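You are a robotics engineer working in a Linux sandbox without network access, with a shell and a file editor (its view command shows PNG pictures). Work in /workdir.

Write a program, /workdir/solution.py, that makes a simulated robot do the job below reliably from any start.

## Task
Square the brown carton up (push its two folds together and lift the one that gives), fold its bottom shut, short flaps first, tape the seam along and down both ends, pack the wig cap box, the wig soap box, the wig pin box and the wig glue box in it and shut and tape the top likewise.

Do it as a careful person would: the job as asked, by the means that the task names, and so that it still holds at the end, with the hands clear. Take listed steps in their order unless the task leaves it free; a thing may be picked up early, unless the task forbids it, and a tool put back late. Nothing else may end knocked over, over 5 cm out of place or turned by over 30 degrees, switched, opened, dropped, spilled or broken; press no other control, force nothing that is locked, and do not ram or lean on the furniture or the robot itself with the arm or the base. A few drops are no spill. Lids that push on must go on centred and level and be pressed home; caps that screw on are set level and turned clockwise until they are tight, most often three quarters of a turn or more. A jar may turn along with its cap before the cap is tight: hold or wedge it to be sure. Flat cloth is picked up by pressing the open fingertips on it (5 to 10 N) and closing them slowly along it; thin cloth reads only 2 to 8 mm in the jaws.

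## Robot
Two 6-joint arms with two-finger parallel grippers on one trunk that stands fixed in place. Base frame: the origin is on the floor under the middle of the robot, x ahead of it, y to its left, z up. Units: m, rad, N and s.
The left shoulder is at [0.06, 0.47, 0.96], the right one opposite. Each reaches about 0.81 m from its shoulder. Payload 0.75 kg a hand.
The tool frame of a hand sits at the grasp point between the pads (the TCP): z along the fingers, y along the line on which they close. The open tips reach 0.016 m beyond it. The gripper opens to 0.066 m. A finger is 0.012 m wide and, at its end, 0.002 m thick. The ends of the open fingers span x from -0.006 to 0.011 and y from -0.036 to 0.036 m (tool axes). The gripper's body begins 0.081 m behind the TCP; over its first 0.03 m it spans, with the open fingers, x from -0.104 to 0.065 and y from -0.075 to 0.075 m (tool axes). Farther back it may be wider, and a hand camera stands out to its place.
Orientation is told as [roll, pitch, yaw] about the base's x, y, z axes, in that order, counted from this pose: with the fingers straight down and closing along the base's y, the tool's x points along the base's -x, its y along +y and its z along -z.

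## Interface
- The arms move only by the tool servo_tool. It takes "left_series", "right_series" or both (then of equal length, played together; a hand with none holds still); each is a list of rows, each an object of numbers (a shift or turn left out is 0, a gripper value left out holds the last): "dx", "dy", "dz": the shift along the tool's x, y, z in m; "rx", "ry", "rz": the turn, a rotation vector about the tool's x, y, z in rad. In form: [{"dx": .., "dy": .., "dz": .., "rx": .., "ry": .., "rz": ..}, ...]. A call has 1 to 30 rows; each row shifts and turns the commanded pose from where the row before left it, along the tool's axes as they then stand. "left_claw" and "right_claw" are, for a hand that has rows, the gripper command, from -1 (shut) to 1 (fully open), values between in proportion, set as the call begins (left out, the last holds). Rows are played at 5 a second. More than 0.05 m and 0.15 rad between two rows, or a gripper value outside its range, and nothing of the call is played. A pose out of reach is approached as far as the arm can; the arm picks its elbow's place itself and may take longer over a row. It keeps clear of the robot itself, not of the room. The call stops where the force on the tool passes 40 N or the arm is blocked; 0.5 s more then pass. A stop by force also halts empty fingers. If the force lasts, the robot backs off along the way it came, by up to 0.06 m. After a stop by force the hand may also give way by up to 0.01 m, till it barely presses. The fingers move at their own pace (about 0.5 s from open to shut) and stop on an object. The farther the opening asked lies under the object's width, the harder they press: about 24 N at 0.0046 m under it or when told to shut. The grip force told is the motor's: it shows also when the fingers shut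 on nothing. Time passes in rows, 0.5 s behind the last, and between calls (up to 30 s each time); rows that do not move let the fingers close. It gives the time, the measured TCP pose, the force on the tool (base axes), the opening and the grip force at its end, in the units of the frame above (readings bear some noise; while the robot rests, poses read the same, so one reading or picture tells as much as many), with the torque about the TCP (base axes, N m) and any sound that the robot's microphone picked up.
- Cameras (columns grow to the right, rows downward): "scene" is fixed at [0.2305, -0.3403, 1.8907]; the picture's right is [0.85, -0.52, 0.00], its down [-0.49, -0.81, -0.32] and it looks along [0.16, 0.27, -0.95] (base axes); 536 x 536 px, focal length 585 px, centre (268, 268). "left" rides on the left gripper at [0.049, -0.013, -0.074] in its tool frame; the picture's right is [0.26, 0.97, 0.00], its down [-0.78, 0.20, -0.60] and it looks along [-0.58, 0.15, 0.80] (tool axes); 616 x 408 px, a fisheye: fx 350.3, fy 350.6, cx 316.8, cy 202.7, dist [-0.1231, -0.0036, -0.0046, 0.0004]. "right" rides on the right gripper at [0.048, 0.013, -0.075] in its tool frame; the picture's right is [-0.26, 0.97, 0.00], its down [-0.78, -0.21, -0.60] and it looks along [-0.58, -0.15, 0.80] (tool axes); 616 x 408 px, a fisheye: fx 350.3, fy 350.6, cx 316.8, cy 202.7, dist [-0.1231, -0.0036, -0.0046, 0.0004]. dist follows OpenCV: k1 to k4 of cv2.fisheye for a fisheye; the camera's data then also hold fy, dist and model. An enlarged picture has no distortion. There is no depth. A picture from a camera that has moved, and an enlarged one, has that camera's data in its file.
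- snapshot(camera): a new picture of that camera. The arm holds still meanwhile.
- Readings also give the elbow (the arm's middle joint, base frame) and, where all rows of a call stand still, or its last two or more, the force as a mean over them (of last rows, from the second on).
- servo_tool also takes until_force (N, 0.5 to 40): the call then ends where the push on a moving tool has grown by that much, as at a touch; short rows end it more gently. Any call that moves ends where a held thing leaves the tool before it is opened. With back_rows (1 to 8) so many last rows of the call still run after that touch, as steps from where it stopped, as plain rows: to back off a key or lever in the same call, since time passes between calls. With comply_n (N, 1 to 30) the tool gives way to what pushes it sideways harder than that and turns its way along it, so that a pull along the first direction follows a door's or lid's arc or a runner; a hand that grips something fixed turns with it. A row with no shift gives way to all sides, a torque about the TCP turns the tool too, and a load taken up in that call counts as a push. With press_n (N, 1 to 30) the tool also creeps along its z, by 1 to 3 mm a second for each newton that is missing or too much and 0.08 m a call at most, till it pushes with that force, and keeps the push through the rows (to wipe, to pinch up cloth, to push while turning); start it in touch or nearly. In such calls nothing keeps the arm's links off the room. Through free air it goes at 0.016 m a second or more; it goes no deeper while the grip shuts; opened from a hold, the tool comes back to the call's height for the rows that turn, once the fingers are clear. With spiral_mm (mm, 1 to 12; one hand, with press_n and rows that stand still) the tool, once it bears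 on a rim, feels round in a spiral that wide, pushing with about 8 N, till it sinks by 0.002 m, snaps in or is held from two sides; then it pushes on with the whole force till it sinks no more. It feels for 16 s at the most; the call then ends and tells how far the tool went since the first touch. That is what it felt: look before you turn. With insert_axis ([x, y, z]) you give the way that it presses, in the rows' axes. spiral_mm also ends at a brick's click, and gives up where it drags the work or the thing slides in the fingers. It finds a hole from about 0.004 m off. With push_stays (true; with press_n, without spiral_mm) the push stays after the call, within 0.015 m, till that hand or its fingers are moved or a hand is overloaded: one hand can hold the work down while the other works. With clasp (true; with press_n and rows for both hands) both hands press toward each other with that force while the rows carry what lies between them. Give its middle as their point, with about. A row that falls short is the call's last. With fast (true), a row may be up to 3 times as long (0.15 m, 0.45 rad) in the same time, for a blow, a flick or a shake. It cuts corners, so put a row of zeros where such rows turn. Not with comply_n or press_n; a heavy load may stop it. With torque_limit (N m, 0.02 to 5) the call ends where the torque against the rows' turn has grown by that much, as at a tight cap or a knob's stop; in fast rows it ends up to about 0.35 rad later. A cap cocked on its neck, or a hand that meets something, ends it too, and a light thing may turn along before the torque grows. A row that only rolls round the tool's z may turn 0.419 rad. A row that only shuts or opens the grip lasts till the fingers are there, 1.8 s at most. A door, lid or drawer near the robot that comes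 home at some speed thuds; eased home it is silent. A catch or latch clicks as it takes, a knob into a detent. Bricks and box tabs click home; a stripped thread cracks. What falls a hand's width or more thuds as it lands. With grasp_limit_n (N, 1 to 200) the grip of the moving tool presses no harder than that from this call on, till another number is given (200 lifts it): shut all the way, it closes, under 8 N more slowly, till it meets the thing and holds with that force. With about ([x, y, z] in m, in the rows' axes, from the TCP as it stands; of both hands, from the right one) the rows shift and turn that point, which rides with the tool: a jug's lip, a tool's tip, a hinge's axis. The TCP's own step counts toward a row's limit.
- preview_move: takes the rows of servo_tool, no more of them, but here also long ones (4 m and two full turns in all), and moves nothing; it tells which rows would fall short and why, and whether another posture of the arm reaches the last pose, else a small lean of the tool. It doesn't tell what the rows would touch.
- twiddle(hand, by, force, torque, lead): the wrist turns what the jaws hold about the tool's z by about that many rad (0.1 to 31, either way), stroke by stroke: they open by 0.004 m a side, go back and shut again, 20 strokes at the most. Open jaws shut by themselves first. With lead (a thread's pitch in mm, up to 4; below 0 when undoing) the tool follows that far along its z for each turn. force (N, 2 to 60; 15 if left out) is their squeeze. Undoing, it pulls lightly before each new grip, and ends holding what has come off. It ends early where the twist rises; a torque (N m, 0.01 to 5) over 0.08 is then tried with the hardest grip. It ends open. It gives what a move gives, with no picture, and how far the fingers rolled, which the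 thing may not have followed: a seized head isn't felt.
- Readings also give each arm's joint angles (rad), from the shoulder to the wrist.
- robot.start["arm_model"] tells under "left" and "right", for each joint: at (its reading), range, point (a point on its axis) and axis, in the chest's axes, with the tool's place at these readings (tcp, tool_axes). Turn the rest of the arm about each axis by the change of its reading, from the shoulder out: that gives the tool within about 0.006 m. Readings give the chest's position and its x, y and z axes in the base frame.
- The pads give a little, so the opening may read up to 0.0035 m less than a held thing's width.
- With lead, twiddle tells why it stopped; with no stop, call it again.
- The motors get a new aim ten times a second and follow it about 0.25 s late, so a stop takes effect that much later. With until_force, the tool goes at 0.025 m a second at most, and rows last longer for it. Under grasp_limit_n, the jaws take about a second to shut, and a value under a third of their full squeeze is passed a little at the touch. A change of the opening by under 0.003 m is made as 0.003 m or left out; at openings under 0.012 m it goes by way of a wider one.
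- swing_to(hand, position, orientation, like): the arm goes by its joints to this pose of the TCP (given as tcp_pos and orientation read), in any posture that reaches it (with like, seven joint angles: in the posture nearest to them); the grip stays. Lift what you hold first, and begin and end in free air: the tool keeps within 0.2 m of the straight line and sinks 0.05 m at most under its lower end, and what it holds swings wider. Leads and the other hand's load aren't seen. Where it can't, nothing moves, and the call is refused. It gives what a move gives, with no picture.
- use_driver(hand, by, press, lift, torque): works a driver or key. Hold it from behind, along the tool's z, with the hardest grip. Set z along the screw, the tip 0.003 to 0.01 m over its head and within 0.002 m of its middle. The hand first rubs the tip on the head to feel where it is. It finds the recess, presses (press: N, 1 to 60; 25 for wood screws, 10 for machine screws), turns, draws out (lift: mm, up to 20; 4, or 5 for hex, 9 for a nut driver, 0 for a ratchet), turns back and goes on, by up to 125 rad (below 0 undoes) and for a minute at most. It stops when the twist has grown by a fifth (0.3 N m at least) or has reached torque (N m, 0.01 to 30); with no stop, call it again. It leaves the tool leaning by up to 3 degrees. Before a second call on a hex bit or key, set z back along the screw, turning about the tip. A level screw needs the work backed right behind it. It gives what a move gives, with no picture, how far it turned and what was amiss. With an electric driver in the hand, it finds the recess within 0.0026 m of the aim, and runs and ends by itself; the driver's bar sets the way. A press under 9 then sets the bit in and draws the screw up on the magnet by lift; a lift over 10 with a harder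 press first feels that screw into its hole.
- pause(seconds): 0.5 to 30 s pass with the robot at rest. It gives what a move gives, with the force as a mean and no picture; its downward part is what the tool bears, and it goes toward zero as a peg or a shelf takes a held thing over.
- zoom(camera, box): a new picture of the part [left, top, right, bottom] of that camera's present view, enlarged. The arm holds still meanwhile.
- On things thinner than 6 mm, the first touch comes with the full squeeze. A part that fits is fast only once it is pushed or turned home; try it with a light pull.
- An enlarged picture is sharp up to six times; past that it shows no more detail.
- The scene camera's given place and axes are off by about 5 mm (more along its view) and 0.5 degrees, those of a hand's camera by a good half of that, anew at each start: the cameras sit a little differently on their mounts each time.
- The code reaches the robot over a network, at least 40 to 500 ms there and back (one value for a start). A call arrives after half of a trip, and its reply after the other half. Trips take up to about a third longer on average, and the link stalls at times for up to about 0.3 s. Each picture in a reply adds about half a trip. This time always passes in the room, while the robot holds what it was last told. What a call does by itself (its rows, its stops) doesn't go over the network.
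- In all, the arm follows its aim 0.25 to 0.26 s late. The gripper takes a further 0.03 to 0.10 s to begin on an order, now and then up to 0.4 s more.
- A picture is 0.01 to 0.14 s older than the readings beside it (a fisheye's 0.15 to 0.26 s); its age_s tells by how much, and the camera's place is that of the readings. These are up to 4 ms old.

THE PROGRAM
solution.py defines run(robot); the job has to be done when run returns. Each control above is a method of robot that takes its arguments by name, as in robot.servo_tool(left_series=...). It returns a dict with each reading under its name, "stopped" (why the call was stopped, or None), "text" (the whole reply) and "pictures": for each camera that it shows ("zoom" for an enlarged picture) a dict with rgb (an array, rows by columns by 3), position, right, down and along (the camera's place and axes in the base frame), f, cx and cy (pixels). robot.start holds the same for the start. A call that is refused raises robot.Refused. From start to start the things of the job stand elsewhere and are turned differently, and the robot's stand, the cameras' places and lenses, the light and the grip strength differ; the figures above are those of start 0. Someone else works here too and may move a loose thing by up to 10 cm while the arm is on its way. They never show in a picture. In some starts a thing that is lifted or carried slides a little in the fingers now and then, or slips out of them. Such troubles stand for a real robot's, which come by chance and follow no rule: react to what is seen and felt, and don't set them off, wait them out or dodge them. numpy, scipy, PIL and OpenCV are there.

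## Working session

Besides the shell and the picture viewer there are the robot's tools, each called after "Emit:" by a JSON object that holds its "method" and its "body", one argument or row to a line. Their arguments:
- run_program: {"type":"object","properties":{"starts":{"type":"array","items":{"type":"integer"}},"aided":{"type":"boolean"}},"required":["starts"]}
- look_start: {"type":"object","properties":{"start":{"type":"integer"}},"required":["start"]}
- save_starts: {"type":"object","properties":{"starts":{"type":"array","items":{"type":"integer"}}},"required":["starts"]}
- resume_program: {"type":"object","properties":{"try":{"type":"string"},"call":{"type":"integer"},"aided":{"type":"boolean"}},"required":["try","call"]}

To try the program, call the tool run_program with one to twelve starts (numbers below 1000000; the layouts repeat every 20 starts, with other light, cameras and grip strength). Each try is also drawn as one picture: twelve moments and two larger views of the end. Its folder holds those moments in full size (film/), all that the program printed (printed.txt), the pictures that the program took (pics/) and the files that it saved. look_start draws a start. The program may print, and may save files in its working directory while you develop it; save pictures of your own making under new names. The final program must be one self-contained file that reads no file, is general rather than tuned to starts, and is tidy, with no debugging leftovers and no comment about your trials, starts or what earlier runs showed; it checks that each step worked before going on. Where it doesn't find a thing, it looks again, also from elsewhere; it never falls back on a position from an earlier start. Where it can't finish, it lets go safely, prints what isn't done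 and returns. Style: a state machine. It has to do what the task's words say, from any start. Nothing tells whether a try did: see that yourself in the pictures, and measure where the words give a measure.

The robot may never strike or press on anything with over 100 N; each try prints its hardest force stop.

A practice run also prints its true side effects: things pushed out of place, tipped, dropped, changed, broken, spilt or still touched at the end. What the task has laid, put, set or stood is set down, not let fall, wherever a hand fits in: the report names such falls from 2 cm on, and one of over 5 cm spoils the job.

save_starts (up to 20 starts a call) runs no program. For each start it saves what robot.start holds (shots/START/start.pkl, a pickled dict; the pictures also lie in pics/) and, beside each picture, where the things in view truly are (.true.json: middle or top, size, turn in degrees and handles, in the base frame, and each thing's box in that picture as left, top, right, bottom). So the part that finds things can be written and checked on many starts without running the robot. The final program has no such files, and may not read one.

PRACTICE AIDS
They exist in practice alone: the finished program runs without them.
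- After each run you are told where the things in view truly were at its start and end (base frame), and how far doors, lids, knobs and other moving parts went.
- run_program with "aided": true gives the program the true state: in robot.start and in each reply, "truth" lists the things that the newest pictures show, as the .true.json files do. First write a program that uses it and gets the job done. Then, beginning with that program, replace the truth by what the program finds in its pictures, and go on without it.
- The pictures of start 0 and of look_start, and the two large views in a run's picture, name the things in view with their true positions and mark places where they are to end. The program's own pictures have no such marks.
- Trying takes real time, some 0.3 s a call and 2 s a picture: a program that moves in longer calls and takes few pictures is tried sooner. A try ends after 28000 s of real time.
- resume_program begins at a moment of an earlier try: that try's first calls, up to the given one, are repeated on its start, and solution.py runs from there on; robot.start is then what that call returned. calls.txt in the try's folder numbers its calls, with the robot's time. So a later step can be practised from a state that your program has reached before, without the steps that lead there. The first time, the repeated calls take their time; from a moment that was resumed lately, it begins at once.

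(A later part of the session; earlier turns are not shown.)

Emit:
{"method": "run_program", "body": {
  "starts": [83,86,64,97,112,113,114,115,116,117,118,119],
  "aided": true
}}

```text
start 83: the program ran to its end; ended at 1171 s after 659 calls; force stops 0; side effects: none; picture: runs/113_start83/film.png
truly, at the start (base frame, m): wig cap box middle [0.386, -0.088, 0.761], turned -92.0 degrees; brown carton inside top [0.456, 0.265, 0.818], turned -90.0 degrees; wig soap box middle [0.472, -0.087, 0.76], turned -90.0 degrees; wig pin box middle [0.554, -0.087, 0.758], turned -89.0 degrees; wig glue box middle [0.626, -0.086, 0.759], turned -87.0 degrees; brown carton left bottom flap middle [0.415, 0.3, 0.748], turned to 0.0 degrees (shut 90.0, open 0.0); brown carton front bottom flap middle [0.411, 0.265, 0.742], turned to 0.0 degrees (shut 90.0, open 0.0); brown carton left wall middle [0.5, 0.3, 0.748], turned to 2.0 degrees (shut 90.0, open 0.0); order tray middle [0.506, -0.087, 0.745], turned -90.0 degrees; red tape gun middle [0.502, 0.509, 0.773], turned -2.0 degrees; brown carton back bottom flap middle [0.411, 0.115, 0.751], turned to 0.0 degrees (shut 90.0, open 0.0); packing tray middle [0.506, 0.508, 0.745], turned -92.0 degrees; brown carton left top flap middle [0.585, 0.3, 0.748], turned to 0.0 degrees (shut 90.0, open 0.0); brown carton right wall middle [0.5, 0.08, 0.744], turned to 2.0 degrees (shut 90.0, open 0.0); brown carton front top flap middle [0.589, 0.265, 0.742], turned to 0.0 degrees (shut 90.0, open 0.0); brown carton back wall middle [0.5, 0.115, 0.751], turned to 178.0 degrees (shut 90.0, open 0.0)
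truly, at the end (base frame, m): brown carton middle [0.343, 0.192, 0.792], turned 30.0 degrees; brown carton left top flap middle [0.319, 0.092, 0.839], turned to 90.0 degrees (shut 90.0, open 0.0); brown carton right top flap middle [0.449, 0.162, 0.839], turned to 90.0 degrees (shut 90.0, open 0.0); brown carton left wall middle [0.287, 0.072, 0.792], turned to 87.4 degrees (shut 90.0, open 0.0); brown carton right wall middle [0.481, 0.183, 0.792], turned to 87.4 degrees (shut 90.0, open 0.0); brown carton front top flap middle [0.362, 0.159, 0.843], turned to 90.3 degrees (shut 90.0, open 0.0); brown carton back top flap middle [0.406, 0.095, 0.843], turned to 90.3 degrees (shut 90.0, open 0.0); red tape gun middle [0.505, 0.511, 0.773], turned -3.0 degrees; packing tray middle [0.507, 0.508, 0.745], turned -92.0 degrees; brown carton back wall middle [0.425, 0.062, 0.792], turned to 92.6 degrees (shut 90.0, open 0.0); order tray middle [0.506, -0.087, 0.745], turned -90.0 degrees; carton leaflet middle [0.838, 0.232, 0.873], turned -98.0 degrees
truly, parts that move: brown carton left bottom flap turns from 90 (shut) to 0 (open) degrees: 0 at the start, 0 to 143.6 on the way, 89.7 at the end; brown carton front bottom flap turns from 90 (shut) to 0 (open) degrees: 0 at the start, 0 to 90.3 on the way, 90 at the end; brown carton left wall turns from 90 (shut) to 0 (open) degrees: 2 at the start, 2 to 135 on the way, 87.4 at the end; brown carton back bottom flap turns from 90 (shut) to 0 (open) degrees: 0 at the start, -29.4 to 90.4 on the way, 90 at the end; brown carton left top flap turns from 90 (shut) to 0 (open) degrees: 0 at the start, -2.7 to 146.4 on the way, 90 at the end; brown carton right wall turns from 90 (shut) to 0 (open) degrees: 2 at the start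, 2 to 135 on the way, 87.4 at the end; brown carton front top flap turns from 90 (shut) to 0 (open) degrees: 0 at the start, -73.3 to 90.3 on the way, 90.3 at the end; brown carton back wall turns from 90 (shut) to 0 (open) degrees: 178 at the start, 45 to 178 on the way, 92.6 at the end
END done 2 0

start 86: the program ran to its end; ended at 1118 s after 591 calls; force stops 0; side effects: none; picture: runs/113_start86/film.png
truly, at the start (base frame, m): brown carton middle [0.35, 0.265, 0.742], turned -90.0 degrees; wig cap box middle [0.219, -0.114, 0.761], turned -91.0 degrees; brown carton inside top [0.305, 0.265, 0.818], turned -90.0 degrees; wig soap box middle [0.305, -0.112, 0.76], turned -89.0 degrees; wig pin box middle [0.387, -0.109, 0.758], turned -87.0 degrees; wig glue box middle [0.459, -0.107, 0.759], turned -86.0 degrees; red tape gun middle [0.362, 0.507, 0.773], turned -2.0 degrees; order tray middle [0.339, -0.111, 0.745], turned -88.0 degrees; brown carton back bottom flap middle [0.261, 0.115, 0.751], turned to 0.0 degrees (shut 90.0, open 0.0); brown carton left wall middle [0.35, 0.3, 0.748], turned to 2.0 degrees (shut 90.0, open 0.0); brown carton back wall middle [0.35, 0.115, 0.751], turned to 178.0 degrees (shut 90.0, open 0.0); brown carton left top flap middle [0.435, 0.3, 0.748], turned to 0.0 degrees (shut 90.0, open 0.0); packing tray middle [0.367, 0.507, 0.745], turned -92.0 degrees; brown carton left bottom flap middle [0.265, 0.3, 0.748], turned to 0.0 degrees (shut 90.0, open 0.0); brown carton front top flap middle [0.439, 0.265, 0.742], turned to 0.0 degrees (shut 90.0, open 0.0); brown carton back top flap middle [0.439, 0.115, 0.751], turned to 0.0 degrees (shut 90.0, open 0.0)
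truly, at the end (base frame, m): brown carton middle [0.342, 0.177, 0.792], turned 28.0 degrees; brown carton left top flap middle [0.315, 0.078, 0.839], turned to 90.0 degrees (shut 90.0, open 0.0); brown carton right top flap middle [0.447, 0.144, 0.839], turned to 90.0 degrees (shut 90.0, open 0.0); brown carton left wall middle [0.282, 0.058, 0.792], turned to 87.4 degrees (shut 90.0, open 0.0); brown carton right wall middle [0.48, 0.163, 0.792], turned to 87.4 degrees (shut 90.0, open 0.0); order tray middle [0.338, -0.111, 0.745], turned -88.0 degrees; brown carton front top flap middle [0.36, 0.144, 0.843], turned to 90.3 degrees (shut 90.0, open 0.0); carton leaflet middle [0.674, 0.241, 0.873], turned -93.0 degrees; brown carton back top flap middle [0.402, 0.078, 0.843], turned to 90.3 degrees (shut 90.0, open 0.0); red tape gun middle [0.368, 0.51, 0.773], turned 1.0 degrees; brown carton back wall middle [0.42, 0.045, 0.792], turned to 92.6 degrees (shut 90.0, open 0.0); packing tray middle [0.367, 0.507, 0.745], turned -92.0 degrees
truly, parts that move: brown carton back bottom flap turns from 90 (shut) to 0 (open) degrees: 0 at the start, -23 to 90.4 on the way, 90 at the end; brown carton left wall turns from 90 (shut) to 0 (open) degrees: 2 at the start, 2 to 135 on the way, 87.4 at the end; brown carton back wall turns from 90 (shut) to 0 (open) degrees: 178 at the start, 45 to 178 on the way, 92.6 at the end; brown carton left top flap turns from 90 (shut) to 0 (open) degrees: 0 at the start, 0 to 146.3 on the way, 90 at the end; brown carton left bottom flap turns from 90 (shut) to 0 (open) degrees: 0 at the start, 0 to 151 on the way, 89.7 at the end; brown carton front top flap turns from 90 (shut) to 0 (open) degrees: 0 at the start, -73.1 to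 90.3 on the way, 90.3 at the end; brown carton back top flap turns from 90 (shut) to 0 (open) degrees: 0 at the start, -68.7 to 90.3 on the way, 90.3 at the end; brown carton front bottom flap turns from 90 (shut) to 0 (open) degrees: 0 at the start, 0 to 90.4 on the way, 90 at the end
END done 2 0

start 64: the program ran to its end; ended at 1204 s after 639 calls; force stops 0; side effects: none; picture: runs/113_start64/film.png
truly, at the start (base frame, m): brown carton middle [0.45, 0.215, 0.742], turned -90.0 degrees; wig cap box middle [0.344, -0.198, 0.761], turned -81.0 degrees; brown carton inside top [0.405, 0.215, 0.818], turned -90.0 degrees; wig soap box middle [0.429, -0.18, 0.76], turned -79.0 degrees; wig pin box middle [0.509, -0.164, 0.758], turned -78.0 degrees; wig glue box middle [0.58, -0.15, 0.759], turned -76.0 degrees; brown carton left bottom flap middle [0.365, 0.25, 0.748], turned to 0.0 degrees (shut 90.0, open 0.0); brown carton front bottom flap middle [0.361, 0.215, 0.742], turned to 0.0 degrees (shut 90.0, open 0.0); brown carton left wall middle [0.45, 0.25, 0.748], turned to 2.0 degrees (shut 90.0, open 0.0); brown carton left top flap middle [0.535, 0.25, 0.748], turned to 0.0 degrees (shut 90.0, open 0.0); brown carton back bottom flap middle [0.361, 0.065, 0.751], turned to 0.0 degrees (shut 90.0, open 0.0); brown carton front top flap middle [0.539, 0.215, 0.742], turned to 0.0 degrees (shut 90.0, open 0.0); brown carton back wall middle [0.45, 0.065, 0.751], turned to 178.0 degrees (shut 90.0, open 0.0); red tape gun middle [0.455, 0.478, 0.773], turned -8.0 degrees; packing tray middle [0.459, 0.477, 0.745], turned -98.0 degrees; brown carton back top flap middle [0.539, 0.065, 0.751], turned to 0.0 degrees (shut 90.0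, open 0.0)
truly, at the end (base frame, m): brown carton middle [0.344, 0.176, 0.792], turned 30.0 degrees; brown carton left top flap middle [0.319, 0.075, 0.839], turned to 90.0 degrees (shut 90.0, open 0.0); brown carton right top flap middle [0.449, 0.146, 0.839], turned to 90.0 degrees (shut 90.0, open 0.0); brown carton left wall middle [0.287, 0.055, 0.792], turned to 88.1 degrees (shut 90.0, open 0.0); brown carton right wall middle [0.481, 0.165, 0.792], turned to 88.1 degrees (shut 90.0, open 0.0); red tape gun middle [0.449, 0.478, 0.773], turned -7.0 degrees; brown carton front top flap middle [0.363, 0.143, 0.843], turned to 90.3 degrees (shut 90.0, open 0.0); brown carton back top flap middle [0.405, 0.078, 0.843], turned to 90.0 degrees (shut 90.0, open 0.0); packing tray middle [0.459, 0.477, 0.745], turned -98.0 degrees; brown carton back wall middle [0.424, 0.045, 0.792], turned to 91.9 degrees (shut 90.0, open 0.0); order tray middle [0.462, -0.174, 0.745], turned -79.0 degrees; carton leaflet middle [0.788, 0.147, 0.873], turned -100.0 degrees
truly, parts that move: brown carton left bottom flap turns from 90 (shut) to 0 (open) degrees: 0 at the start, 0 to 142.2 on the way, 89.7 at the end; brown carton front bottom flap turns from 90 (shut) to 0 (open) degrees: 0 at the start, 0 to 90.4 on the way, 90 at the end; brown carton left wall turns from 90 (shut) to 0 (open) degrees: 2 at the start, 2 to 135 on the way, 88.1 at the end; brown carton left top flap turns from 90 (shut) to 0 (open) degrees: 0 at the start, 0 to 146.3 on the way, 90 at the end; brown carton back bottom flap turns from 90 (shut) to 0 (open) degrees: 0 at the start, -19.4 to 90.4 on the way, 90 at the end; brown carton front top flap turns from 90 (shut) to 0 (open) degrees: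 0 at the start, -68.5 to 90.4 on the way, 90.3 at the end; brown carton back wall turns from 90 (shut) to 0 (open) degrees: 178 at the start, 45 to 178 on the way, 91.9 at the end; brown carton back top flap turns from 90 (shut) to 0 (open) degrees: 0 at the start, -76.2 to 90.3 on the way, 90 at the end
END done 2 0

start 97: the program ran to its end; ended at 1026 s after 586 calls; force stops 0; side effects: none; picture: runs/113_start97/film.png
truly, at the start (base frame, m): brown carton middle [0.35, 0.165, 0.742], turned -90.0 degrees; wig cap box middle [0.231, -0.233, 0.761], turned -102.0 degrees; brown carton inside top [0.305, 0.165, 0.818], turned -90.0 degrees; wig soap box middle [0.316, -0.248, 0.76], turned -101.0 degrees; wig pin box middle [0.396, -0.262, 0.758], turned -99.0 degrees; wig glue box middle [0.467, -0.274, 0.759], turned -97.0 degrees; order tray middle [0.349, -0.254, 0.745], turned -100.0 degrees; brown carton right wall middle [0.35, -0.02, 0.744], turned to 2.0 degrees (shut 90.0, open 0.0); brown carton right top flap middle [0.435, -0.02, 0.744], turned to -0.0 degrees (shut 90.0, open 0.0); brown carton back wall middle [0.35, 0.015, 0.751], turned to 178.0 degrees (shut 90.0, open 0.0); brown carton back top flap middle [0.439, 0.015, 0.751], turned to 0.0 degrees (shut 90.0, open 0.0); brown carton right bottom flap middle [0.265, -0.02, 0.744], turned to -0.0 degrees (shut 90.0, open 0.0); brown carton left wall middle [0.35, 0.2, 0.748], turned to 2.0 degrees (shut 90.0, open 0.0); brown carton back bottom flap middle [0.261, 0.015, 0.751], turned to 0.0 degrees (shut 90.0, open 0.0); brown carton front bottom flap middle [0.261, 0.165, 0.742], turned to 0.0 degrees (shut 90.0, open 0.0); brown carton left bottom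 flap middle [0.265, 0.2, 0.748], turned to 0.0 degrees (shut 90.0, open 0.0)
truly, at the end (base frame, m): brown carton middle [0.344, 0.169, 0.792], turned 31.0 degrees; red tape gun middle [0.352, 0.401, 0.773], turned 2.0 degrees; brown carton left top flap middle [0.322, 0.068, 0.839], turned to 90.0 degrees (shut 90.0, open 0.0); brown carton right top flap middle [0.45, 0.142, 0.839], turned to 90.0 degrees (shut 90.0, open 0.0); brown carton left wall middle [0.29, 0.047, 0.792], turned to 87.6 degrees (shut 90.0, open 0.0); brown carton right wall middle [0.482, 0.162, 0.792], turned to 87.6 degrees (shut 90.0, open 0.0); packing tray middle [0.359, 0.399, 0.745], turned -91.0 degrees; brown carton front top flap middle [0.364, 0.136, 0.843], turned to 90.3 degrees (shut 90.0, open 0.0); brown carton back top flap middle [0.409, 0.073, 0.843], turned to 90.3 degrees (shut 90.0, open 0.0); brown carton back wall middle [0.428, 0.041, 0.792], turned to 92.4 degrees (shut 90.0, open 0.0); order tray middle [0.349, -0.254, 0.745], turned -100.0 degrees; carton leaflet middle [0.685, 0.125, 0.873], turned -98.0 degrees
truly, parts that move: brown carton right wall turns from 90 (shut) to 0 (open) degrees: 2 at the start, 2 to 135 on the way, 87.6 at the end; brown carton right top flap turns from 90 (shut) to 0 (open) degrees: -0 at the start, -0.1 to 140.8 on the way, 90 at the end; brown carton back wall turns from 90 (shut) to 0 (open) degrees: 178 at the start, 45 to 178 on the way, 92.4 at the end; brown carton back top flap turns from 90 (shut) to 0 (open) degrees: 0 at the start, -75.3 to 90.3 on the way, 90.3 at the end; brown carton right bottom flap turns from 90 (shut) to 0 (open) degrees: -0 at the start, -0.6 to 149.9 on the way, 89.8 at the end;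 brown carton left wall turns from 90 (shut) to 0 (open) degrees: 2 at the start, 2 to 135 on the way, 87.6 at the end; brown carton back bottom flap turns from 90 (shut) to 0 (open) degrees: 0 at the start, -12.1 to 90.4 on the way, 90 at the end; brown carton front bottom flap turns from 90 (shut) to 0 (open) degrees: 0 at the start, -1.3 to 90.4 on the way, 90 at the end
END done 2 0

start 112: the program ran to its end; ended at 1033 s after 581 calls; force stops 0; side effects: none; picture: runs/113_start112/film.png
truly, at the start (base frame, m): brown carton middle [0.4, 0.165, 0.742], turned -90.0 degrees; wig cap box middle [0.306, -0.185, 0.761], turned -109.0 degrees; brown carton inside top [0.355, 0.165, 0.818], turned -90.0 degrees; wig soap box middle [0.388, -0.209, 0.76], turned -107.0 degrees; wig pin box middle [0.467, -0.232, 0.758], turned -106.0 degrees; wig glue box middle [0.536, -0.253, 0.759], turned -104.0 degrees; brown carton left wall middle [0.4, 0.2, 0.748], turned to 2.0 degrees (shut 90.0, open 0.0); brown carton left bottom flap middle [0.315, 0.2, 0.748], turned to 0.0 degrees (shut 90.0, open 0.0); brown carton front bottom flap middle [0.311, 0.165, 0.742], turned to 0.0 degrees (shut 90.0, open 0.0); brown carton left top flap middle [0.485, 0.2, 0.748], turned to 0.0 degrees (shut 90.0, open 0.0); brown carton front top flap middle [0.489, 0.165, 0.742], turned to 0.0 degrees (shut 90.0, open 0.0); brown carton back wall middle [0.4, 0.015, 0.751], turned to 178.0 degrees (shut 90.0, open 0.0); brown carton back bottom flap middle [0.311, 0.015, 0.751], turned to 0.0 degrees (shut 90.0, open 0.0); red tape gun middle [0.416, 0.395, 0.773], turned 0.0 degrees; order tray middle [0.421, -0.219, 0.745], turned -106.0 degrees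; brown carton back top flap middle [0.489, 0.015, 0.751], turned to 0.0 degrees (shut 90.0, open 0.0)
truly, at the end (base frame, m): brown carton middle [0.341, 0.177, 0.792], turned 30.0 degrees; red tape gun middle [0.409, 0.398, 0.773], turned 2.0 degrees; packing tray middle [0.42, 0.395, 0.745], turned -90.0 degrees; brown carton left top flap middle [0.318, 0.076, 0.839], turned to 90.1 degrees (shut 90.0, open 0.0); brown carton right top flap middle [0.447, 0.148, 0.839], turned to 90.2 degrees (shut 90.0, open 0.0); brown carton left wall middle [0.286, 0.055, 0.792], turned to 87.4 degrees (shut 90.0, open 0.0); brown carton right wall middle [0.479, 0.168, 0.792], turned to 87.4 degrees (shut 90.0, open 0.0); brown carton front top flap middle [0.36, 0.144, 0.843], turned to 90.3 degrees (shut 90.0, open 0.0); brown carton back top flap middle [0.405, 0.08, 0.843], turned to 90.3 degrees (shut 90.0, open 0.0); brown carton back wall middle [0.424, 0.047, 0.792], turned to 92.6 degrees (shut 90.0, open 0.0); order tray middle [0.421, -0.219, 0.745], turned -106.0 degrees; carton leaflet middle [0.734, 0.086, 0.873], turned -92.0 degrees
truly, parts that move: brown carton left wall turns from 90 (shut) to 0 (open) degrees: 2 at the start, 2 to 135 on the way, 87.4 at the end; brown carton left bottom flap turns from 90 (shut) to 0 (open) degrees: 0 at the start, 0 to 145.2 on the way, 89.7 at the end; brown carton front bottom flap turns from 90 (shut) to 0 (open) degrees: 0 at the start, 0 to 90.3 on the way, 90 at the end; brown carton left top flap turns from 90 (shut) to 0 (open) degrees: 0 at the start, 0 to 146.4 on the way, 90.1 at the end; brown carton front top flap turns from 90 (shut) to 0 (open) degrees: 0 at the start, -74.2 to 90.3 on the way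, 90.3 at the end; brown carton back wall turns from 90 (shut) to 0 (open) degrees: 178 at the start, 45 to 178 on the way, 92.6 at the end; brown carton back bottom flap turns from 90 (shut) to 0 (open) degrees: 0 at the start, -6.6 to 90.3 on the way, 90 at the end; brown carton back top flap turns from 90 (shut) to 0 (open) degrees: 0 at the start, -74.2 to 90.3 on the way, 90.3 at the end
END done 2 0

start 113: the program ran to its end; ended at 1153 s after 606 calls; force stops 0; side effects: none; picture: runs/113_start113/film.png
truly, at the start (base frame, m): brown carton middle [0.348, 0.165, 0.742], turned -90.0 degrees; wig cap box middle [0.25, -0.207, 0.761], turned -107.0 degrees; brown carton inside top [0.303, 0.165, 0.818], turned -90.0 degrees; wig soap box middle [0.333, -0.228, 0.76], turned -105.0 degrees; wig pin box middle [0.413, -0.249, 0.758], turned -103.0 degrees; wig glue box middle [0.482, -0.267, 0.759], turned -102.0 degrees; brown carton left wall middle [0.348, 0.2, 0.748], turned to 2.0 degrees (shut 90.0, open 0.0); brown carton left top flap middle [0.433, 0.2, 0.748], turned to 0.0 degrees (shut 90.0, open 0.0); brown carton front top flap middle [0.437, 0.165, 0.742], turned to 0.0 degrees (shut 90.0, open 0.0); brown carton left bottom flap middle [0.263, 0.2, 0.748], turned to 0.0 degrees (shut 90.0, open 0.0); brown carton back wall middle [0.348, 0.015, 0.751], turned to 178.0 degrees (shut 90.0, open 0.0); brown carton front bottom flap middle [0.259, 0.165, 0.742], turned to 0.0 degrees (shut 90.0, open 0.0); brown carton back top flap middle [0.436, 0.015, 0.751], turned to 0.0 degrees (shut 90.0, open 0.0); brown carton back bottom flap middle [0.259, 0.015, 0.751], turned to 0.0 degrees (shut 90.0, open 0.0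); carton leaflet middle [0.674, 0.137, 0.873], turned -95.0 degrees; red tape gun middle [0.358, 0.437, 0.773], turned -5.0 degrees
truly, at the end (base frame, m): brown carton middle [0.342, 0.167, 0.792], turned 34.0 degrees; brown carton left top flap middle [0.325, 0.065, 0.839], turned to 90.1 degrees (shut 90.0, open 0.0); red tape gun middle [0.359, 0.44, 0.773], turned -3.0 degrees; brown carton right top flap middle [0.449, 0.144, 0.839], turned to 90.3 degrees (shut 90.0, open 0.0); brown carton left wall middle [0.294, 0.042, 0.792], turned to 87.4 degrees (shut 90.0, open 0.0); brown carton right wall middle [0.48, 0.166, 0.792], turned to 87.4 degrees (shut 90.0, open 0.0); packing tray middle [0.362, 0.436, 0.745], turned -95.0 degrees; brown carton front top flap middle [0.363, 0.135, 0.843], turned to 90.3 degrees (shut 90.0, open 0.0); brown carton back top flap middle [0.411, 0.074, 0.843], turned to 90.3 degrees (shut 90.0, open 0.0); brown carton back wall middle [0.432, 0.042, 0.792], turned to 92.6 degrees (shut 90.0, open 0.0); order tray middle [0.366, -0.237, 0.745], turned -104.0 degrees; carton leaflet middle [0.674, 0.137, 0.873], turned -95.0 degrees
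truly, parts that move: brown carton left wall turns from 90 (shut) to 0 (open) degrees: 2 at the start, 2 to 135 on the way, 87.4 at the end; brown carton left top flap turns from 90 (shut) to 0 (open) degrees: 0 at the start, 0 to 146.4 on the way, 90.1 at the end; brown carton front top flap turns from 90 (shut) to 0 (open) degrees: 0 at the start, -74.5 to 90.4 on the way, 90.3 at the end; brown carton left bottom flap turns from 90 (shut) to 0 (open) degrees: 0 at the start, 0 to 153.5 on the way, 89.7 at the end; brown carton back wall turns from 90 (shut) to 0 (open) degrees: 178 at the start, 45 to 178 on the way, 92.6 at the end; brown carton front bottom flap turns from 90 (shut) to 0 (open) degrees: 0 at the start, -7 to 90.4 on the way, 90 at the end; brown carton back top flap turns from 90 (shut) to 0 (open) degrees: 0 at the start, -72.9 to 90.3 on the way, 90.3 at the end; brown carton back bottom flap turns from 90 (shut) to 0 (open) degrees: 0 at the start, -12.9 to 90.4 on the way, 90 at the end
END done 2 0

start 114: the program ran to its end; ended at 1288 s after 597 calls; force stops 0; side effects: none; picture: runs/113_start114/film.png
truly, at the start (base frame, m): brown carton middle [0.5, 0.115, 0.742], turned -90.0 degrees; wig cap box middle [0.378, -0.249, 0.761], turned -89.0 degrees; brown carton inside top [0.455, 0.115, 0.818], turned -90.0 degrees; wig soap box middle [0.464, -0.244, 0.76], turned -87.0 degrees; wig pin box middle [0.546, -0.24, 0.758], turned -86.0 degrees; wig glue box middle [0.618, -0.236, 0.759], turned -84.0 degrees; brown carton left bottom flap middle [0.415, 0.15, 0.748], turned to 0.0 degrees (shut 90.0, open 0.0); brown carton front bottom flap middle [0.411, 0.115, 0.742], turned to 0.0 degrees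 (shut 90.0, open 0.0); brown carton left wall middle [0.5, 0.15, 0.748], turned to 2.0 degrees (shut 90.0, open 0.0); brown carton back bottom flap middle [0.411, -0.035, 0.751], turned to 0.0 degrees (shut 90.0, open 0.0); order tray middle [0.498, -0.243, 0.745], turned -87.0 degrees; brown carton back wall middle [0.5, -0.035, 0.751], turned to 178.0 degrees (shut 90.0, open 0.0); brown carton left top flap middle [0.585, 0.15, 0.748], turned to 0.0 degrees (shut 90.0, open 0.0); brown carton front top flap middle [0.589, 0.115, 0.742], turned to 0.0 degrees (shut 90.0, open 0.0); red tape gun middle [0.502, 0.378, 0.773], turned 1.0 degrees; brown carton back top flap middle [0.589, -0.035, 0.751], turned to 0.0 degrees (shut 90.0, open 0.0)
truly, at the end (base frame, m): brown carton middle [0.347, 0.176, 0.792], turned 28.0 degrees; red tape gun middle [0.507, 0.379, 0.773], turned 1.0 degrees; packing tray middle [0.507, 0.377, 0.745], turned -89.0 degrees; brown carton left top flap middle [0.321, 0.076, 0.839], turned to 90.0 degrees (shut 90.0, open 0.0); brown carton right top flap middle [0.452, 0.143, 0.839], turned to 90.2 degrees (shut 90.0, open 0.0); brown carton right wall middle [0.485, 0.163, 0.792], turned to 87.4 degrees (shut 90.0, open 0.0); brown carton left wall middle [0.288, 0.056, 0.792], turned to 87.4 degrees (shut 90.0, open 0.0); brown carton front top flap middle [0.365, 0.142, 0.843], turned to 90.3 degrees (shut 90.0, open 0.0); brown carton back top flap middle [0.408, 0.077, 0.843], turned to 90.3 degrees (shut 90.0, open 0.0); brown carton back wall middle [0.426, 0.044, 0.792], turned to 92.6 degrees (shut 90.0, open 0.0); order tray middle [0.498, -0.242, 0.745], turned -87.0 degrees
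truly, parts that move: brown carton left bottom flap turns from 90 (shut) to 0 (open) degrees: 0 at the start, 0 to 148.8 on the way, 89.7 at the end; brown carton front bottom flap turns from 90 (shut) to 0 (open) degrees: 0 at the start, -1.3 to 90.4 on the way, 90 at the end; brown carton left wall turns from 90 (shut) to 0 (open) degrees: 2 at the start, 2 to 135 on the way, 87.4 at the end; brown carton back bottom flap turns from 90 (shut) to 0 (open) degrees: 0 at the start, -22.7 to 90.4 on the way, 90 at the end; brown carton back wall turns from 90 (shut) to 0 (open) degrees: 178 at the start, 45 to 178 on the way, 92.6 at the end; brown carton left top flap turns from 90 (shut) to 0 (open) degrees: 0 at the start, 0 to 146.2 on the way, 90 at the end; brown carton front top flap turns from 90 (shut) to 0 (open) degrees: 0 at the start, -70.5 to 90.3 on the way, 90.3 at the end; brown carton back top flap turns from 90 (shut) to 0 (open) degrees: 0 at the start, -72.5 to 90.3 on the way, 90.3 at the end
END done 2 0

start 115: the program ran to its end; ended at 1005 s after 580 calls; force stops 0; side effects: none; picture: runs/113_start115/film.png
truly, at the start (base frame, m): wig cap box middle [0.38, -0.307, 0.761], turned -95.0 degrees; brown carton inside top [0.455, 0.115, 0.818], turned -90.0 degrees; wig soap box middle [0.466, -0.311, 0.76], turned -93.0 degrees; wig pin box middle [0.548, -0.314, 0.758], turned -92.0 degrees; wig glue box middle [0.62, -0.317, 0.759], turned -90.0 degrees; brown carton left bottom flap middle [0.415, 0.15, 0.748], turned to 0.0 degrees (shut 90.0, open 0.0); brown carton front bottom flap middle [0.411, 0.115, 0.742], turned to 0.0 degrees (shut 90.0, open 0.0); brown carton left wall middle [0.5, 0.15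, 0.748], turned to 2.0 degrees (shut 90.0, open 0.0); brown carton back bottom flap middle [0.411, -0.035, 0.751], turned to 0.0 degrees (shut 90.0, open 0.0); brown carton left top flap middle [0.585, 0.15, 0.748], turned to 0.0 degrees (shut 90.0, open 0.0); brown carton back wall middle [0.5, -0.035, 0.751], turned to 178.0 degrees (shut 90.0, open 0.0); brown carton front top flap middle [0.589, 0.115, 0.742], turned to 0.0 degrees (shut 90.0, open 0.0); brown carton right wall middle [0.5, -0.07, 0.744], turned to 2.0 degrees (shut 90.0, open 0.0); brown carton back top flap middle [0.589, -0.035, 0.751], turned to 0.0 degrees (shut 90.0, open 0.0); red tape gun middle [0.511, 0.394, 0.773], turned -5.0 degrees; packing tray middle [0.515, 0.393, 0.745], turned -95.0 degrees
truly, at the end (base frame, m): brown carton middle [0.346, 0.169, 0.792], turned 29.0 degrees; red tape gun middle [0.513, 0.395, 0.773], turned -5.0 degrees; packing tray middle [0.515, 0.393, 0.745], turned -95.0 degrees; brown carton left top flap middle [0.321, 0.069, 0.839], turned to 90.2 degrees (shut 90.0, open 0.0); brown carton right top flap middle [0.451, 0.137, 0.839], turned to 90.1 degrees (shut 90.0, open 0.0); brown carton left wall middle [0.288, 0.049, 0.792], turned to 87.4 degrees (shut 90.0, open 0.0); brown carton right wall middle [0.484, 0.157, 0.792], turned to 87.4 degrees (shut 90.0, open 0.0); brown carton front top flap middle [0.364, 0.135, 0.843], turned to 90.3 degrees (shut 90.0, open 0.0); brown carton back top flap middle [0.407, 0.071, 0.843], turned to 90.3 degrees (shut 90.0, open 0.0); brown carton back wall middle [0.426, 0.038, 0.792], turned to 92.6 degrees (shut 90.0, open 0.0); order tray middle [0.5, -0.312, 0.745], turned -93.0 degrees
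truly, parts that move: brown carton left bottom flap turns from 90 (shut) to 0 (open) degrees: 0 at the start, 0 to 150.5 on the way, 89.7 at the end; brown carton front bottom flap turns from 90 (shut) to 0 (open) degrees: 0 at the start, -3.7 to 90.4 on the way, 90 at the end; brown carton left wall turns from 90 (shut) to 0 (open) degrees: 2 at the start, 2 to 134.2 on the way, 87.4 at the end; brown carton back bottom flap turns from 90 (shut) to 0 (open) degrees: 0 at the start, -26.4 to 90.4 on the way, 90 at the end; brown carton left top flap turns from 90 (shut) to 0 (open) degrees: 0 at the start, 0 to 146.4 on the way, 90.2 at the end; brown carton back wall turns from 90 (shut) to 0 (open) degrees: 178 at the start, 45.8 to 178 on the way, 92.6 at the end; brown carton front top flap turns from 90 (shut) to 0 (open) degrees: 0 at the start, -70.5 to 90.3 on the way, 90.3 at the end; brown carton right wall turns from 90 (shut) to 0 (open) degrees: 2 at the start, 2 to 134.2 on the way, 87.4 at the end
END done 2 0

start 116: the program ran to its end; ended at 1102 s after 585 calls; force stops 0; side effects: none; picture: runs/113_start116/film.png
truly, at the start (base frame, m): wig cap box middle [0.295, -0.199, 0.761], turned -81.0 degrees; brown carton inside top [0.355, 0.215, 0.818], turned -90.0 degrees; wig soap box middle [0.379, -0.182, 0.76], turned -79.0 degrees; wig pin box middle [0.459, -0.166, 0.758], turned -78.0 degrees; wig glue box middle [0.53, -0.152, 0.759], turned -76.0 degrees; order tray middle [0.412, -0.176, 0.745], turned -79.0 degrees; brown carton right bottom flap middle [0.315, 0.03, 0.744], turned to -0.0 degrees (shut 90.0, open 0.0); brown carton right wall middle [0.4, 0.03, 0.744], turned to 2.0 degrees (shut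 90.0, open 0.0); brown carton back bottom flap middle [0.311, 0.065, 0.751], turned to 0.0 degrees (shut 90.0, open 0.0); brown carton back wall middle [0.4, 0.065, 0.751], turned to 178.0 degrees (shut 90.0, open 0.0); brown carton left bottom flap middle [0.315, 0.25, 0.748], turned to 0.0 degrees (shut 90.0, open 0.0); brown carton front bottom flap middle [0.311, 0.215, 0.742], turned to 0.0 degrees (shut 90.0, open 0.0); brown carton left wall middle [0.4, 0.25, 0.748], turned to 2.0 degrees (shut 90.0, open 0.0); brown carton back top flap middle [0.489, 0.065, 0.751], turned to 0.0 degrees (shut 90.0, open 0.0); brown carton left top flap middle [0.485, 0.25, 0.748], turned to 0.0 degrees (shut 90.0, open 0.0); brown carton front top flap middle [0.489, 0.215, 0.742], turned to 0.0 degrees (shut 90.0, open 0.0)
truly, at the end (base frame, m): brown carton middle [0.373, 0.078, 0.792], turned 6.0 degrees; wig cap box middle [0.378, 0.013, 0.761], turned -86.0 degrees; brown carton inside top [0.38, 0.001, 0.748], turned 6.0 degrees; wig soap box middle [0.453, 0.026, 0.763], turned -83.0 degrees; wig pin box middle [0.314, 0.01, 0.761], turned -80.0 degrees; wig glue box middle [0.378, 0.018, 0.793], turned -85.0 degrees; brown carton front top flap middle [0.371, 0.099, 0.875], turned to -34.0 degrees (shut 90.0, open 0.0); brown carton back top flap middle [0.394, -0.098, 0.873], turned to -38.4 degrees (shut 90.0, open 0.0); brown carton left top flap middle [0.271, -0.01, 0.877], turned to 0.0 degrees (shut 90.0, open 0.0); brown carton back wall middle [0.391, -0.075, 0.792], turned to 91.5 degrees (shut 90.0, open 0.0); order tray middle [0.412, -0.176, 0.745], turned -79.0 degrees; brown carton right top flap middle [0.493, 0.013, 0.877], turned to 0.1 degrees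 (shut 90.0, open 0.0); brown carton left wall middle [0.271, -0.01, 0.792], turned to 88.5 degrees (shut 90.0, open 0.0); brown carton front bottom flap middle [0.377, 0.04, 0.742], turned to 90.3 degrees (shut 90.0, open 0.0); brown carton back bottom flap middle [0.388, -0.037, 0.742], turned to 90.3 degrees (shut 90.0, open 0.0); brown carton left bottom flap middle [0.309, -0.005, 0.746], turned to 90.0 degrees (shut 90.0, open 0.0)
truly, parts that move: brown carton right bottom flap turns from 90 (shut) to 0 (open) degrees: -0 at the start, -0 to 152.1 on the way, 90 at the end; brown carton right wall turns from 90 (shut) to 0 (open) degrees: 2 at the start, 2 to 135 on the way, 88.5 at the end; brown carton back bottom flap turns from 90 (shut) to 0 (open) degrees: 0 at the start, -6.8 to 90.5 on the way, 90.3 at the end; brown carton back wall turns from 90 (shut) to 0 (open) degrees: 178 at the start, 45 to 178 on the way, 91.5 at the end; brown carton left bottom flap turns from 90 (shut) to 0 (open) degrees: 0 at the start, 0 to 150.9 on the way, 90 at the end; brown carton front bottom flap turns from 90 (shut) to 0 (open) degrees: 0 at the start, 0 to 90.5 on the way, 90.3 at the end; brown carton left wall turns from 90 (shut) to 0 (open) degrees: 2 at the start, 2 to 135 on the way, 88.5 at the end; brown carton back top flap turns from 90 (shut) to 0 (open) degrees: 0 at the start, -76.6 to 2.7 on the way, -38.4 at the end
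Stopped before 'pack' (last trouble: the wig glue box isn't to be seen). Not done: packing the wig glue box, shutting and taping the top.
END pack 1 1

start 117: the program ran to its end; ended at 1281 s after 597 calls; force stops 0; side effects: none; picture: runs/113_start117/film.png
truly, at the start (base frame, m): brown carton middle [0.35, 0.165, 0.742], turned -90.0 degrees; wig cap box middle [0.231, -0.233, 0.761], turned -102.0 degrees; brown carton inside top [0.305, 0.165, 0.818], turned -90.0 degrees; wig soap box middle [0.316, -0.248, 0.76], turned -101.0 degrees; wig pin box middle [0.396, -0.262, 0.758], turned -99.0 degrees; wig glue box middle [0.467, -0.274, 0.759], turned -97.0 degrees; brown carton left wall middle [0.35, 0.2, 0.748], turned to 2.0 degrees (shut 90.0, open 0.0); brown carton back wall middle [0.35, 0.015, 0.751], turned to 178.0 degrees (shut 90.0, open 0.0); brown carton front bottom flap middle [0.261, 0.165, 0.742], turned to 0.0 degrees (shut 90.0, open 0.0); brown carton left bottom flap middle [0.265, 0.2, 0.748], turned to 0.0 degrees (shut 90.0, open 0.0); brown carton back bottom flap middle [0.261, 0.015, 0.751], turned to 0.0 degrees (shut 90.0, open 0.0); brown carton front top flap middle [0.439, 0.165, 0.742], turned to 0.0 degrees (shut 90.0, open 0.0); brown carton left top flap middle [0.435, 0.2, 0.748], turned to 0.0 degrees (shut 90.0, open 0.0); brown carton back top flap middle [0.439, 0.015, 0.751], turned to 0.0 degrees (shut 90.0, open 0.0); order tray middle [0.349, -0.253, 0.745], turned -100.0 degrees; red tape gun middle [0.355, 0.399, 0.773], turned -1.0 degrees
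truly, at the end (base frame, m): brown carton middle [0.342, 0.172, 0.792], turned 28.0 degrees; red tape gun middle [0.355, 0.401, 0.773], turned 0.0 degrees; brown carton left top flap middle [0.316, 0.072, 0.839], turned to 90.0 degrees (shut 90.0, open 0.0); brown carton right top flap middle [0.447, 0.14, 0.839], turned to 90.0 degrees (shut 90.0, open 0.0); brown carton right wall middle [0.48, 0.159, 0.792], turned to 87.4 degrees (shut 90.0, open 0.0); brown carton left wall middle [0.283, 0.053, 0.792], turned to 87.4 degrees (shut 90.0, open 0.0); packing tray middle [0.359, 0.399, 0.745], turned -91.0 degrees; brown carton front top flap middle [0.36, 0.138, 0.843], turned to 90.3 degrees (shut 90.0, open 0.0); brown carton back top flap middle [0.403, 0.074, 0.843], turned to 90.3 degrees (shut 90.0, open 0.0); brown carton back wall middle [0.421, 0.04, 0.792], turned to 92.6 degrees (shut 90.0, open 0.0); order tray middle [0.349, -0.253, 0.745], turned -100.0 degrees; carton leaflet middle [0.685, 0.126, 0.873], turned -98.0 degrees
truly, parts that move: brown carton left wall turns from 90 (shut) to 0 (open) degrees: 2 at the start, 2 to 135 on the way, 87.4 at the end; brown carton back wall turns from 90 (shut) to 0 (open) degrees: 178 at the start, 45 to 178 on the way, 92.6 at the end; brown carton front bottom flap turns from 90 (shut) to 0 (open) degrees: 0 at the start, -1.1 to 90.3 on the way, 90 at the end; brown carton left bottom flap turns from 90 (shut) to 0 (open) degrees: 0 at the start, 0 to 144.5 on the way, 89.7 at the end; brown carton back bottom flap turns from 90 (shut) to 0 (open) degrees: 0 at the start, -12 to 90.4 on the way, 90 at the end; brown carton front top flap turns from 90 (shut) to 0 (open) degrees: 0 at the start,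 -72.4 to 90.3 on the way, 90.3 at the end; brown carton left top flap turns from 90 (shut) to 0 (open) degrees: 0 at the start, 0 to 146.4 on the way, 90 at the end; brown carton back top flap turns from 90 (shut) to 0 (open) degrees: 0 at the start, -72.5 to 90.3 on the way, 90.3 at the end
END done 2 0

start 118: the program ran to its end; ended at 1214 s after 583 calls; force stops 0; side effects: none; picture: runs/113_start118/film.png
truly, at the start (base frame, m): brown carton middle [0.5, 0.115, 0.742], turned -90.0 degrees; wig cap box middle [0.403, -0.241, 0.761], turned -87.0 degrees; brown carton inside top [0.455, 0.115, 0.818], turned -90.0 degrees; wig soap box middle [0.489, -0.232, 0.76], turned -85.0 degrees; wig pin box middle [0.57, -0.224, 0.758], turned -83.0 degrees; wig glue box middle [0.642, -0.216, 0.759], turned -82.0 degrees; brown carton back bottom flap middle [0.411, -0.035, 0.751], turned to 0.0 degrees (shut 90.0, open 0.0); brown carton back wall middle [0.5, -0.035, 0.751], turned to 178.0 degrees (shut 90.0, open 0.0); brown carton left bottom flap middle [0.415, 0.15, 0.748], turned to 0.0 degrees (shut 90.0, open 0.0); brown carton front bottom flap middle [0.411, 0.115, 0.742], turned to 0.0 degrees (shut 90.0, open 0.0); order tray middle [0.523, -0.228, 0.745], turned -84.0 degrees; brown carton left wall middle [0.5, 0.15, 0.748], turned to 2.0 degrees (shut 90.0, open 0.0); brown carton back top flap middle [0.589, -0.035, 0.751], turned to 0.0 degrees (shut 90.0, open 0.0); brown carton left top flap middle [0.585, 0.15, 0.748], turned to 0.0 degrees (shut 90.0, open 0.0); brown carton front top flap middle [0.589, 0.115, 0.742], turned to 0.0 degrees (shut 90.0, open 0.0); red tape gun middle [0.509, 0.39, 0.773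], turned 2.0 degrees
truly, at the end (base frame, m): brown carton middle [0.343, 0.18, 0.792], turned 31.0 degrees; red tape gun middle [0.506, 0.393, 0.773], turned 3.0 degrees; packing tray middle [0.513, 0.39, 0.745], turned -88.0 degrees; brown carton left top flap middle [0.322, 0.078, 0.839], turned to 90.1 degrees (shut 90.0, open 0.0); brown carton right top flap middle [0.449, 0.153, 0.839], turned to 90.0 degrees (shut 90.0, open 0.0); brown carton left wall middle [0.29, 0.057, 0.792], turned to 87.8 degrees (shut 90.0, open 0.0); brown carton right wall middle [0.481, 0.174, 0.792], turned to 87.8 degrees (shut 90.0, open 0.0); brown carton front top flap middle [0.363, 0.147, 0.843], turned to 90.3 degrees (shut 90.0, open 0.0); brown carton back top flap middle [0.408, 0.084, 0.843], turned to 90.3 degrees (shut 90.0, open 0.0); brown carton back wall middle [0.428, 0.051, 0.792], turned to 92.2 degrees (shut 90.0, open 0.0); brown carton front bottom flap middle [0.363, 0.147, 0.742], turned to 90.0 degrees (shut 90.0, open 0.0); order tray middle [0.523, -0.228, 0.745], turned -84.0 degrees
truly, parts that move: brown carton back bottom flap turns from 90 (shut) to 0 (open) degrees: 0 at the start, -29.7 to 90.3 on the way, 90 at the end; brown carton back wall turns from 90 (shut) to 0 (open) degrees: 178 at the start, 45.4 to 178 on the way, 92.2 at the end; brown carton left bottom flap turns from 90 (shut) to 0 (open) degrees: 0 at the start, -0.1 to 147.8 on the way, 89.7 at the end; brown carton front bottom flap turns from 90 (shut) to 0 (open) degrees: 0 at the start, -1.7 to 90.4 on the way, 90 at the end; brown carton left wall turns from 90 (shut) to 0 (open) degrees: 2 at the start, 2 to 134.6 on the way, 87.8 at the end; brown carton back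 top flap turns from 90 (shut) to 0 (open) degrees: 0 at the start, -70.9 to 90.3 on the way, 90.3 at the end; brown carton left top flap turns from 90 (shut) to 0 (open) degrees: 0 at the start, 0 to 146.4 on the way, 90.1 at the end; brown carton front top flap turns from 90 (shut) to 0 (open) degrees: 0 at the start, -72.7 to 90.4 on the way, 90.3 at the end
END done 2 0

start 119: the program ran to its end; ended at 1172 s after 578 calls; force stops 0; side effects: none; picture: runs/113_start119/film.png
truly, at the start (base frame, m): brown carton middle [0.35, 0.165, 0.742], turned -90.0 degrees; wig cap box middle [0.254, -0.259, 0.761], turned -90.0 degrees; brown carton inside top [0.305, 0.165, 0.818], turned -90.0 degrees; wig soap box middle [0.34, -0.256, 0.76], turned -89.0 degrees; wig pin box middle [0.422, -0.253, 0.758], turned -87.0 degrees; wig glue box middle [0.494, -0.251, 0.759], turned -86.0 degrees; brown carton back wall middle [0.35, 0.015, 0.751], turned to 178.0 degrees (shut 90.0, open 0.0); brown carton left wall middle [0.35, 0.2, 0.748], turned to 2.0 degrees (shut 90.0, open 0.0); brown carton back bottom flap middle [0.261, 0.015, 0.751], turned to 0.0 degrees (shut 90.0, open 0.0); brown carton front bottom flap middle [0.261, 0.165, 0.742], turned to 0.0 degrees (shut 90.0, open 0.0); brown carton left bottom flap middle [0.265, 0.2, 0.748], turned to 0.0 degrees (shut 90.0, open 0.0); brown carton back top flap middle [0.439, 0.015, 0.751], turned to 0.0 degrees (shut 90.0, open 0.0); brown carton front top flap middle [0.439, 0.165, 0.742], turned to 0.0 degrees (shut 90.0, open 0.0); brown carton left top flap middle [0.435, 0.2, 0.748], turned to 0.0 degrees (shut 90.0, open 0.0); order tray middle [0.374, -0.255, 0.745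], turned -88.0 degrees; carton leaflet middle [0.697, 0.075, 0.873], turned -84.0 degrees
truly, at the end (base frame, m): brown carton middle [0.346, 0.168, 0.792], turned 31.0 degrees; brown carton left top flap middle [0.324, 0.065, 0.839], turned to 90.7 degrees (shut 90.0, open 0.0); brown carton right top flap middle [0.45, 0.141, 0.839], turned to 90.6 degrees (shut 90.0, open 0.0); brown carton left wall middle [0.291, 0.045, 0.792], turned to 89.6 degrees (shut 90.0, open 0.0); brown carton right wall middle [0.482, 0.161, 0.792], turned to 89.6 degrees (shut 90.0, open 0.0); red tape gun middle [0.356, 0.448, 0.773], turned -9.0 degrees; brown carton front top flap middle [0.366, 0.136, 0.843], turned to 90.3 degrees (shut 90.0, open 0.0); brown carton back top flap middle [0.407, 0.07, 0.843], turned to 90.4 degrees (shut 90.0, open 0.0); brown carton back wall middle [0.427, 0.038, 0.792], turned to 90.4 degrees (shut 90.0, open 0.0); packing tray middle [0.364, 0.443, 0.745], turned -101.0 degrees; order tray middle [0.374, -0.255, 0.745], turned -88.0 degrees; carton leaflet middle [0.697, 0.075, 0.873], turned -84.0 degrees
truly, parts that move: brown carton back wall turns from 90 (shut) to 0 (open) degrees: 178 at the start, 45 to 178 on the way, 90.4 at the end; brown carton left wall turns from 90 (shut) to 0 (open) degrees: 2 at the start, 2 to 135 on the way, 89.6 at the end; brown carton back bottom flap turns from 90 (shut) to 0 (open) degrees: 0 at the start, -29.6 to 90.5 on the way, 90 at the end; brown carton front bottom flap turns from 90 (shut) to 0 (open) degrees: 0 at the start, 0 to 90.5 on the way, 90 at the end; brown carton left bottom flap turns from 90 (shut) to 0 (open) degrees: 0 at the start, 0 to 149.7 on the way, 89.7 at the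 end; brown carton back top flap turns from 90 (shut) to 0 (open) degrees: 0 at the start, -75.3 to 90.4 on the way, 90.4 at the end; brown carton front top flap turns from 90 (shut) to 0 (open) degrees: 0 at the start, -70.1 to 90.4 on the way, 90.3 at the end; brown carton left top flap turns from 90 (shut) to 0 (open) degrees: 0 at the start, 0 to 146.5 on the way, 90.7 at the end
END done 2 0
```

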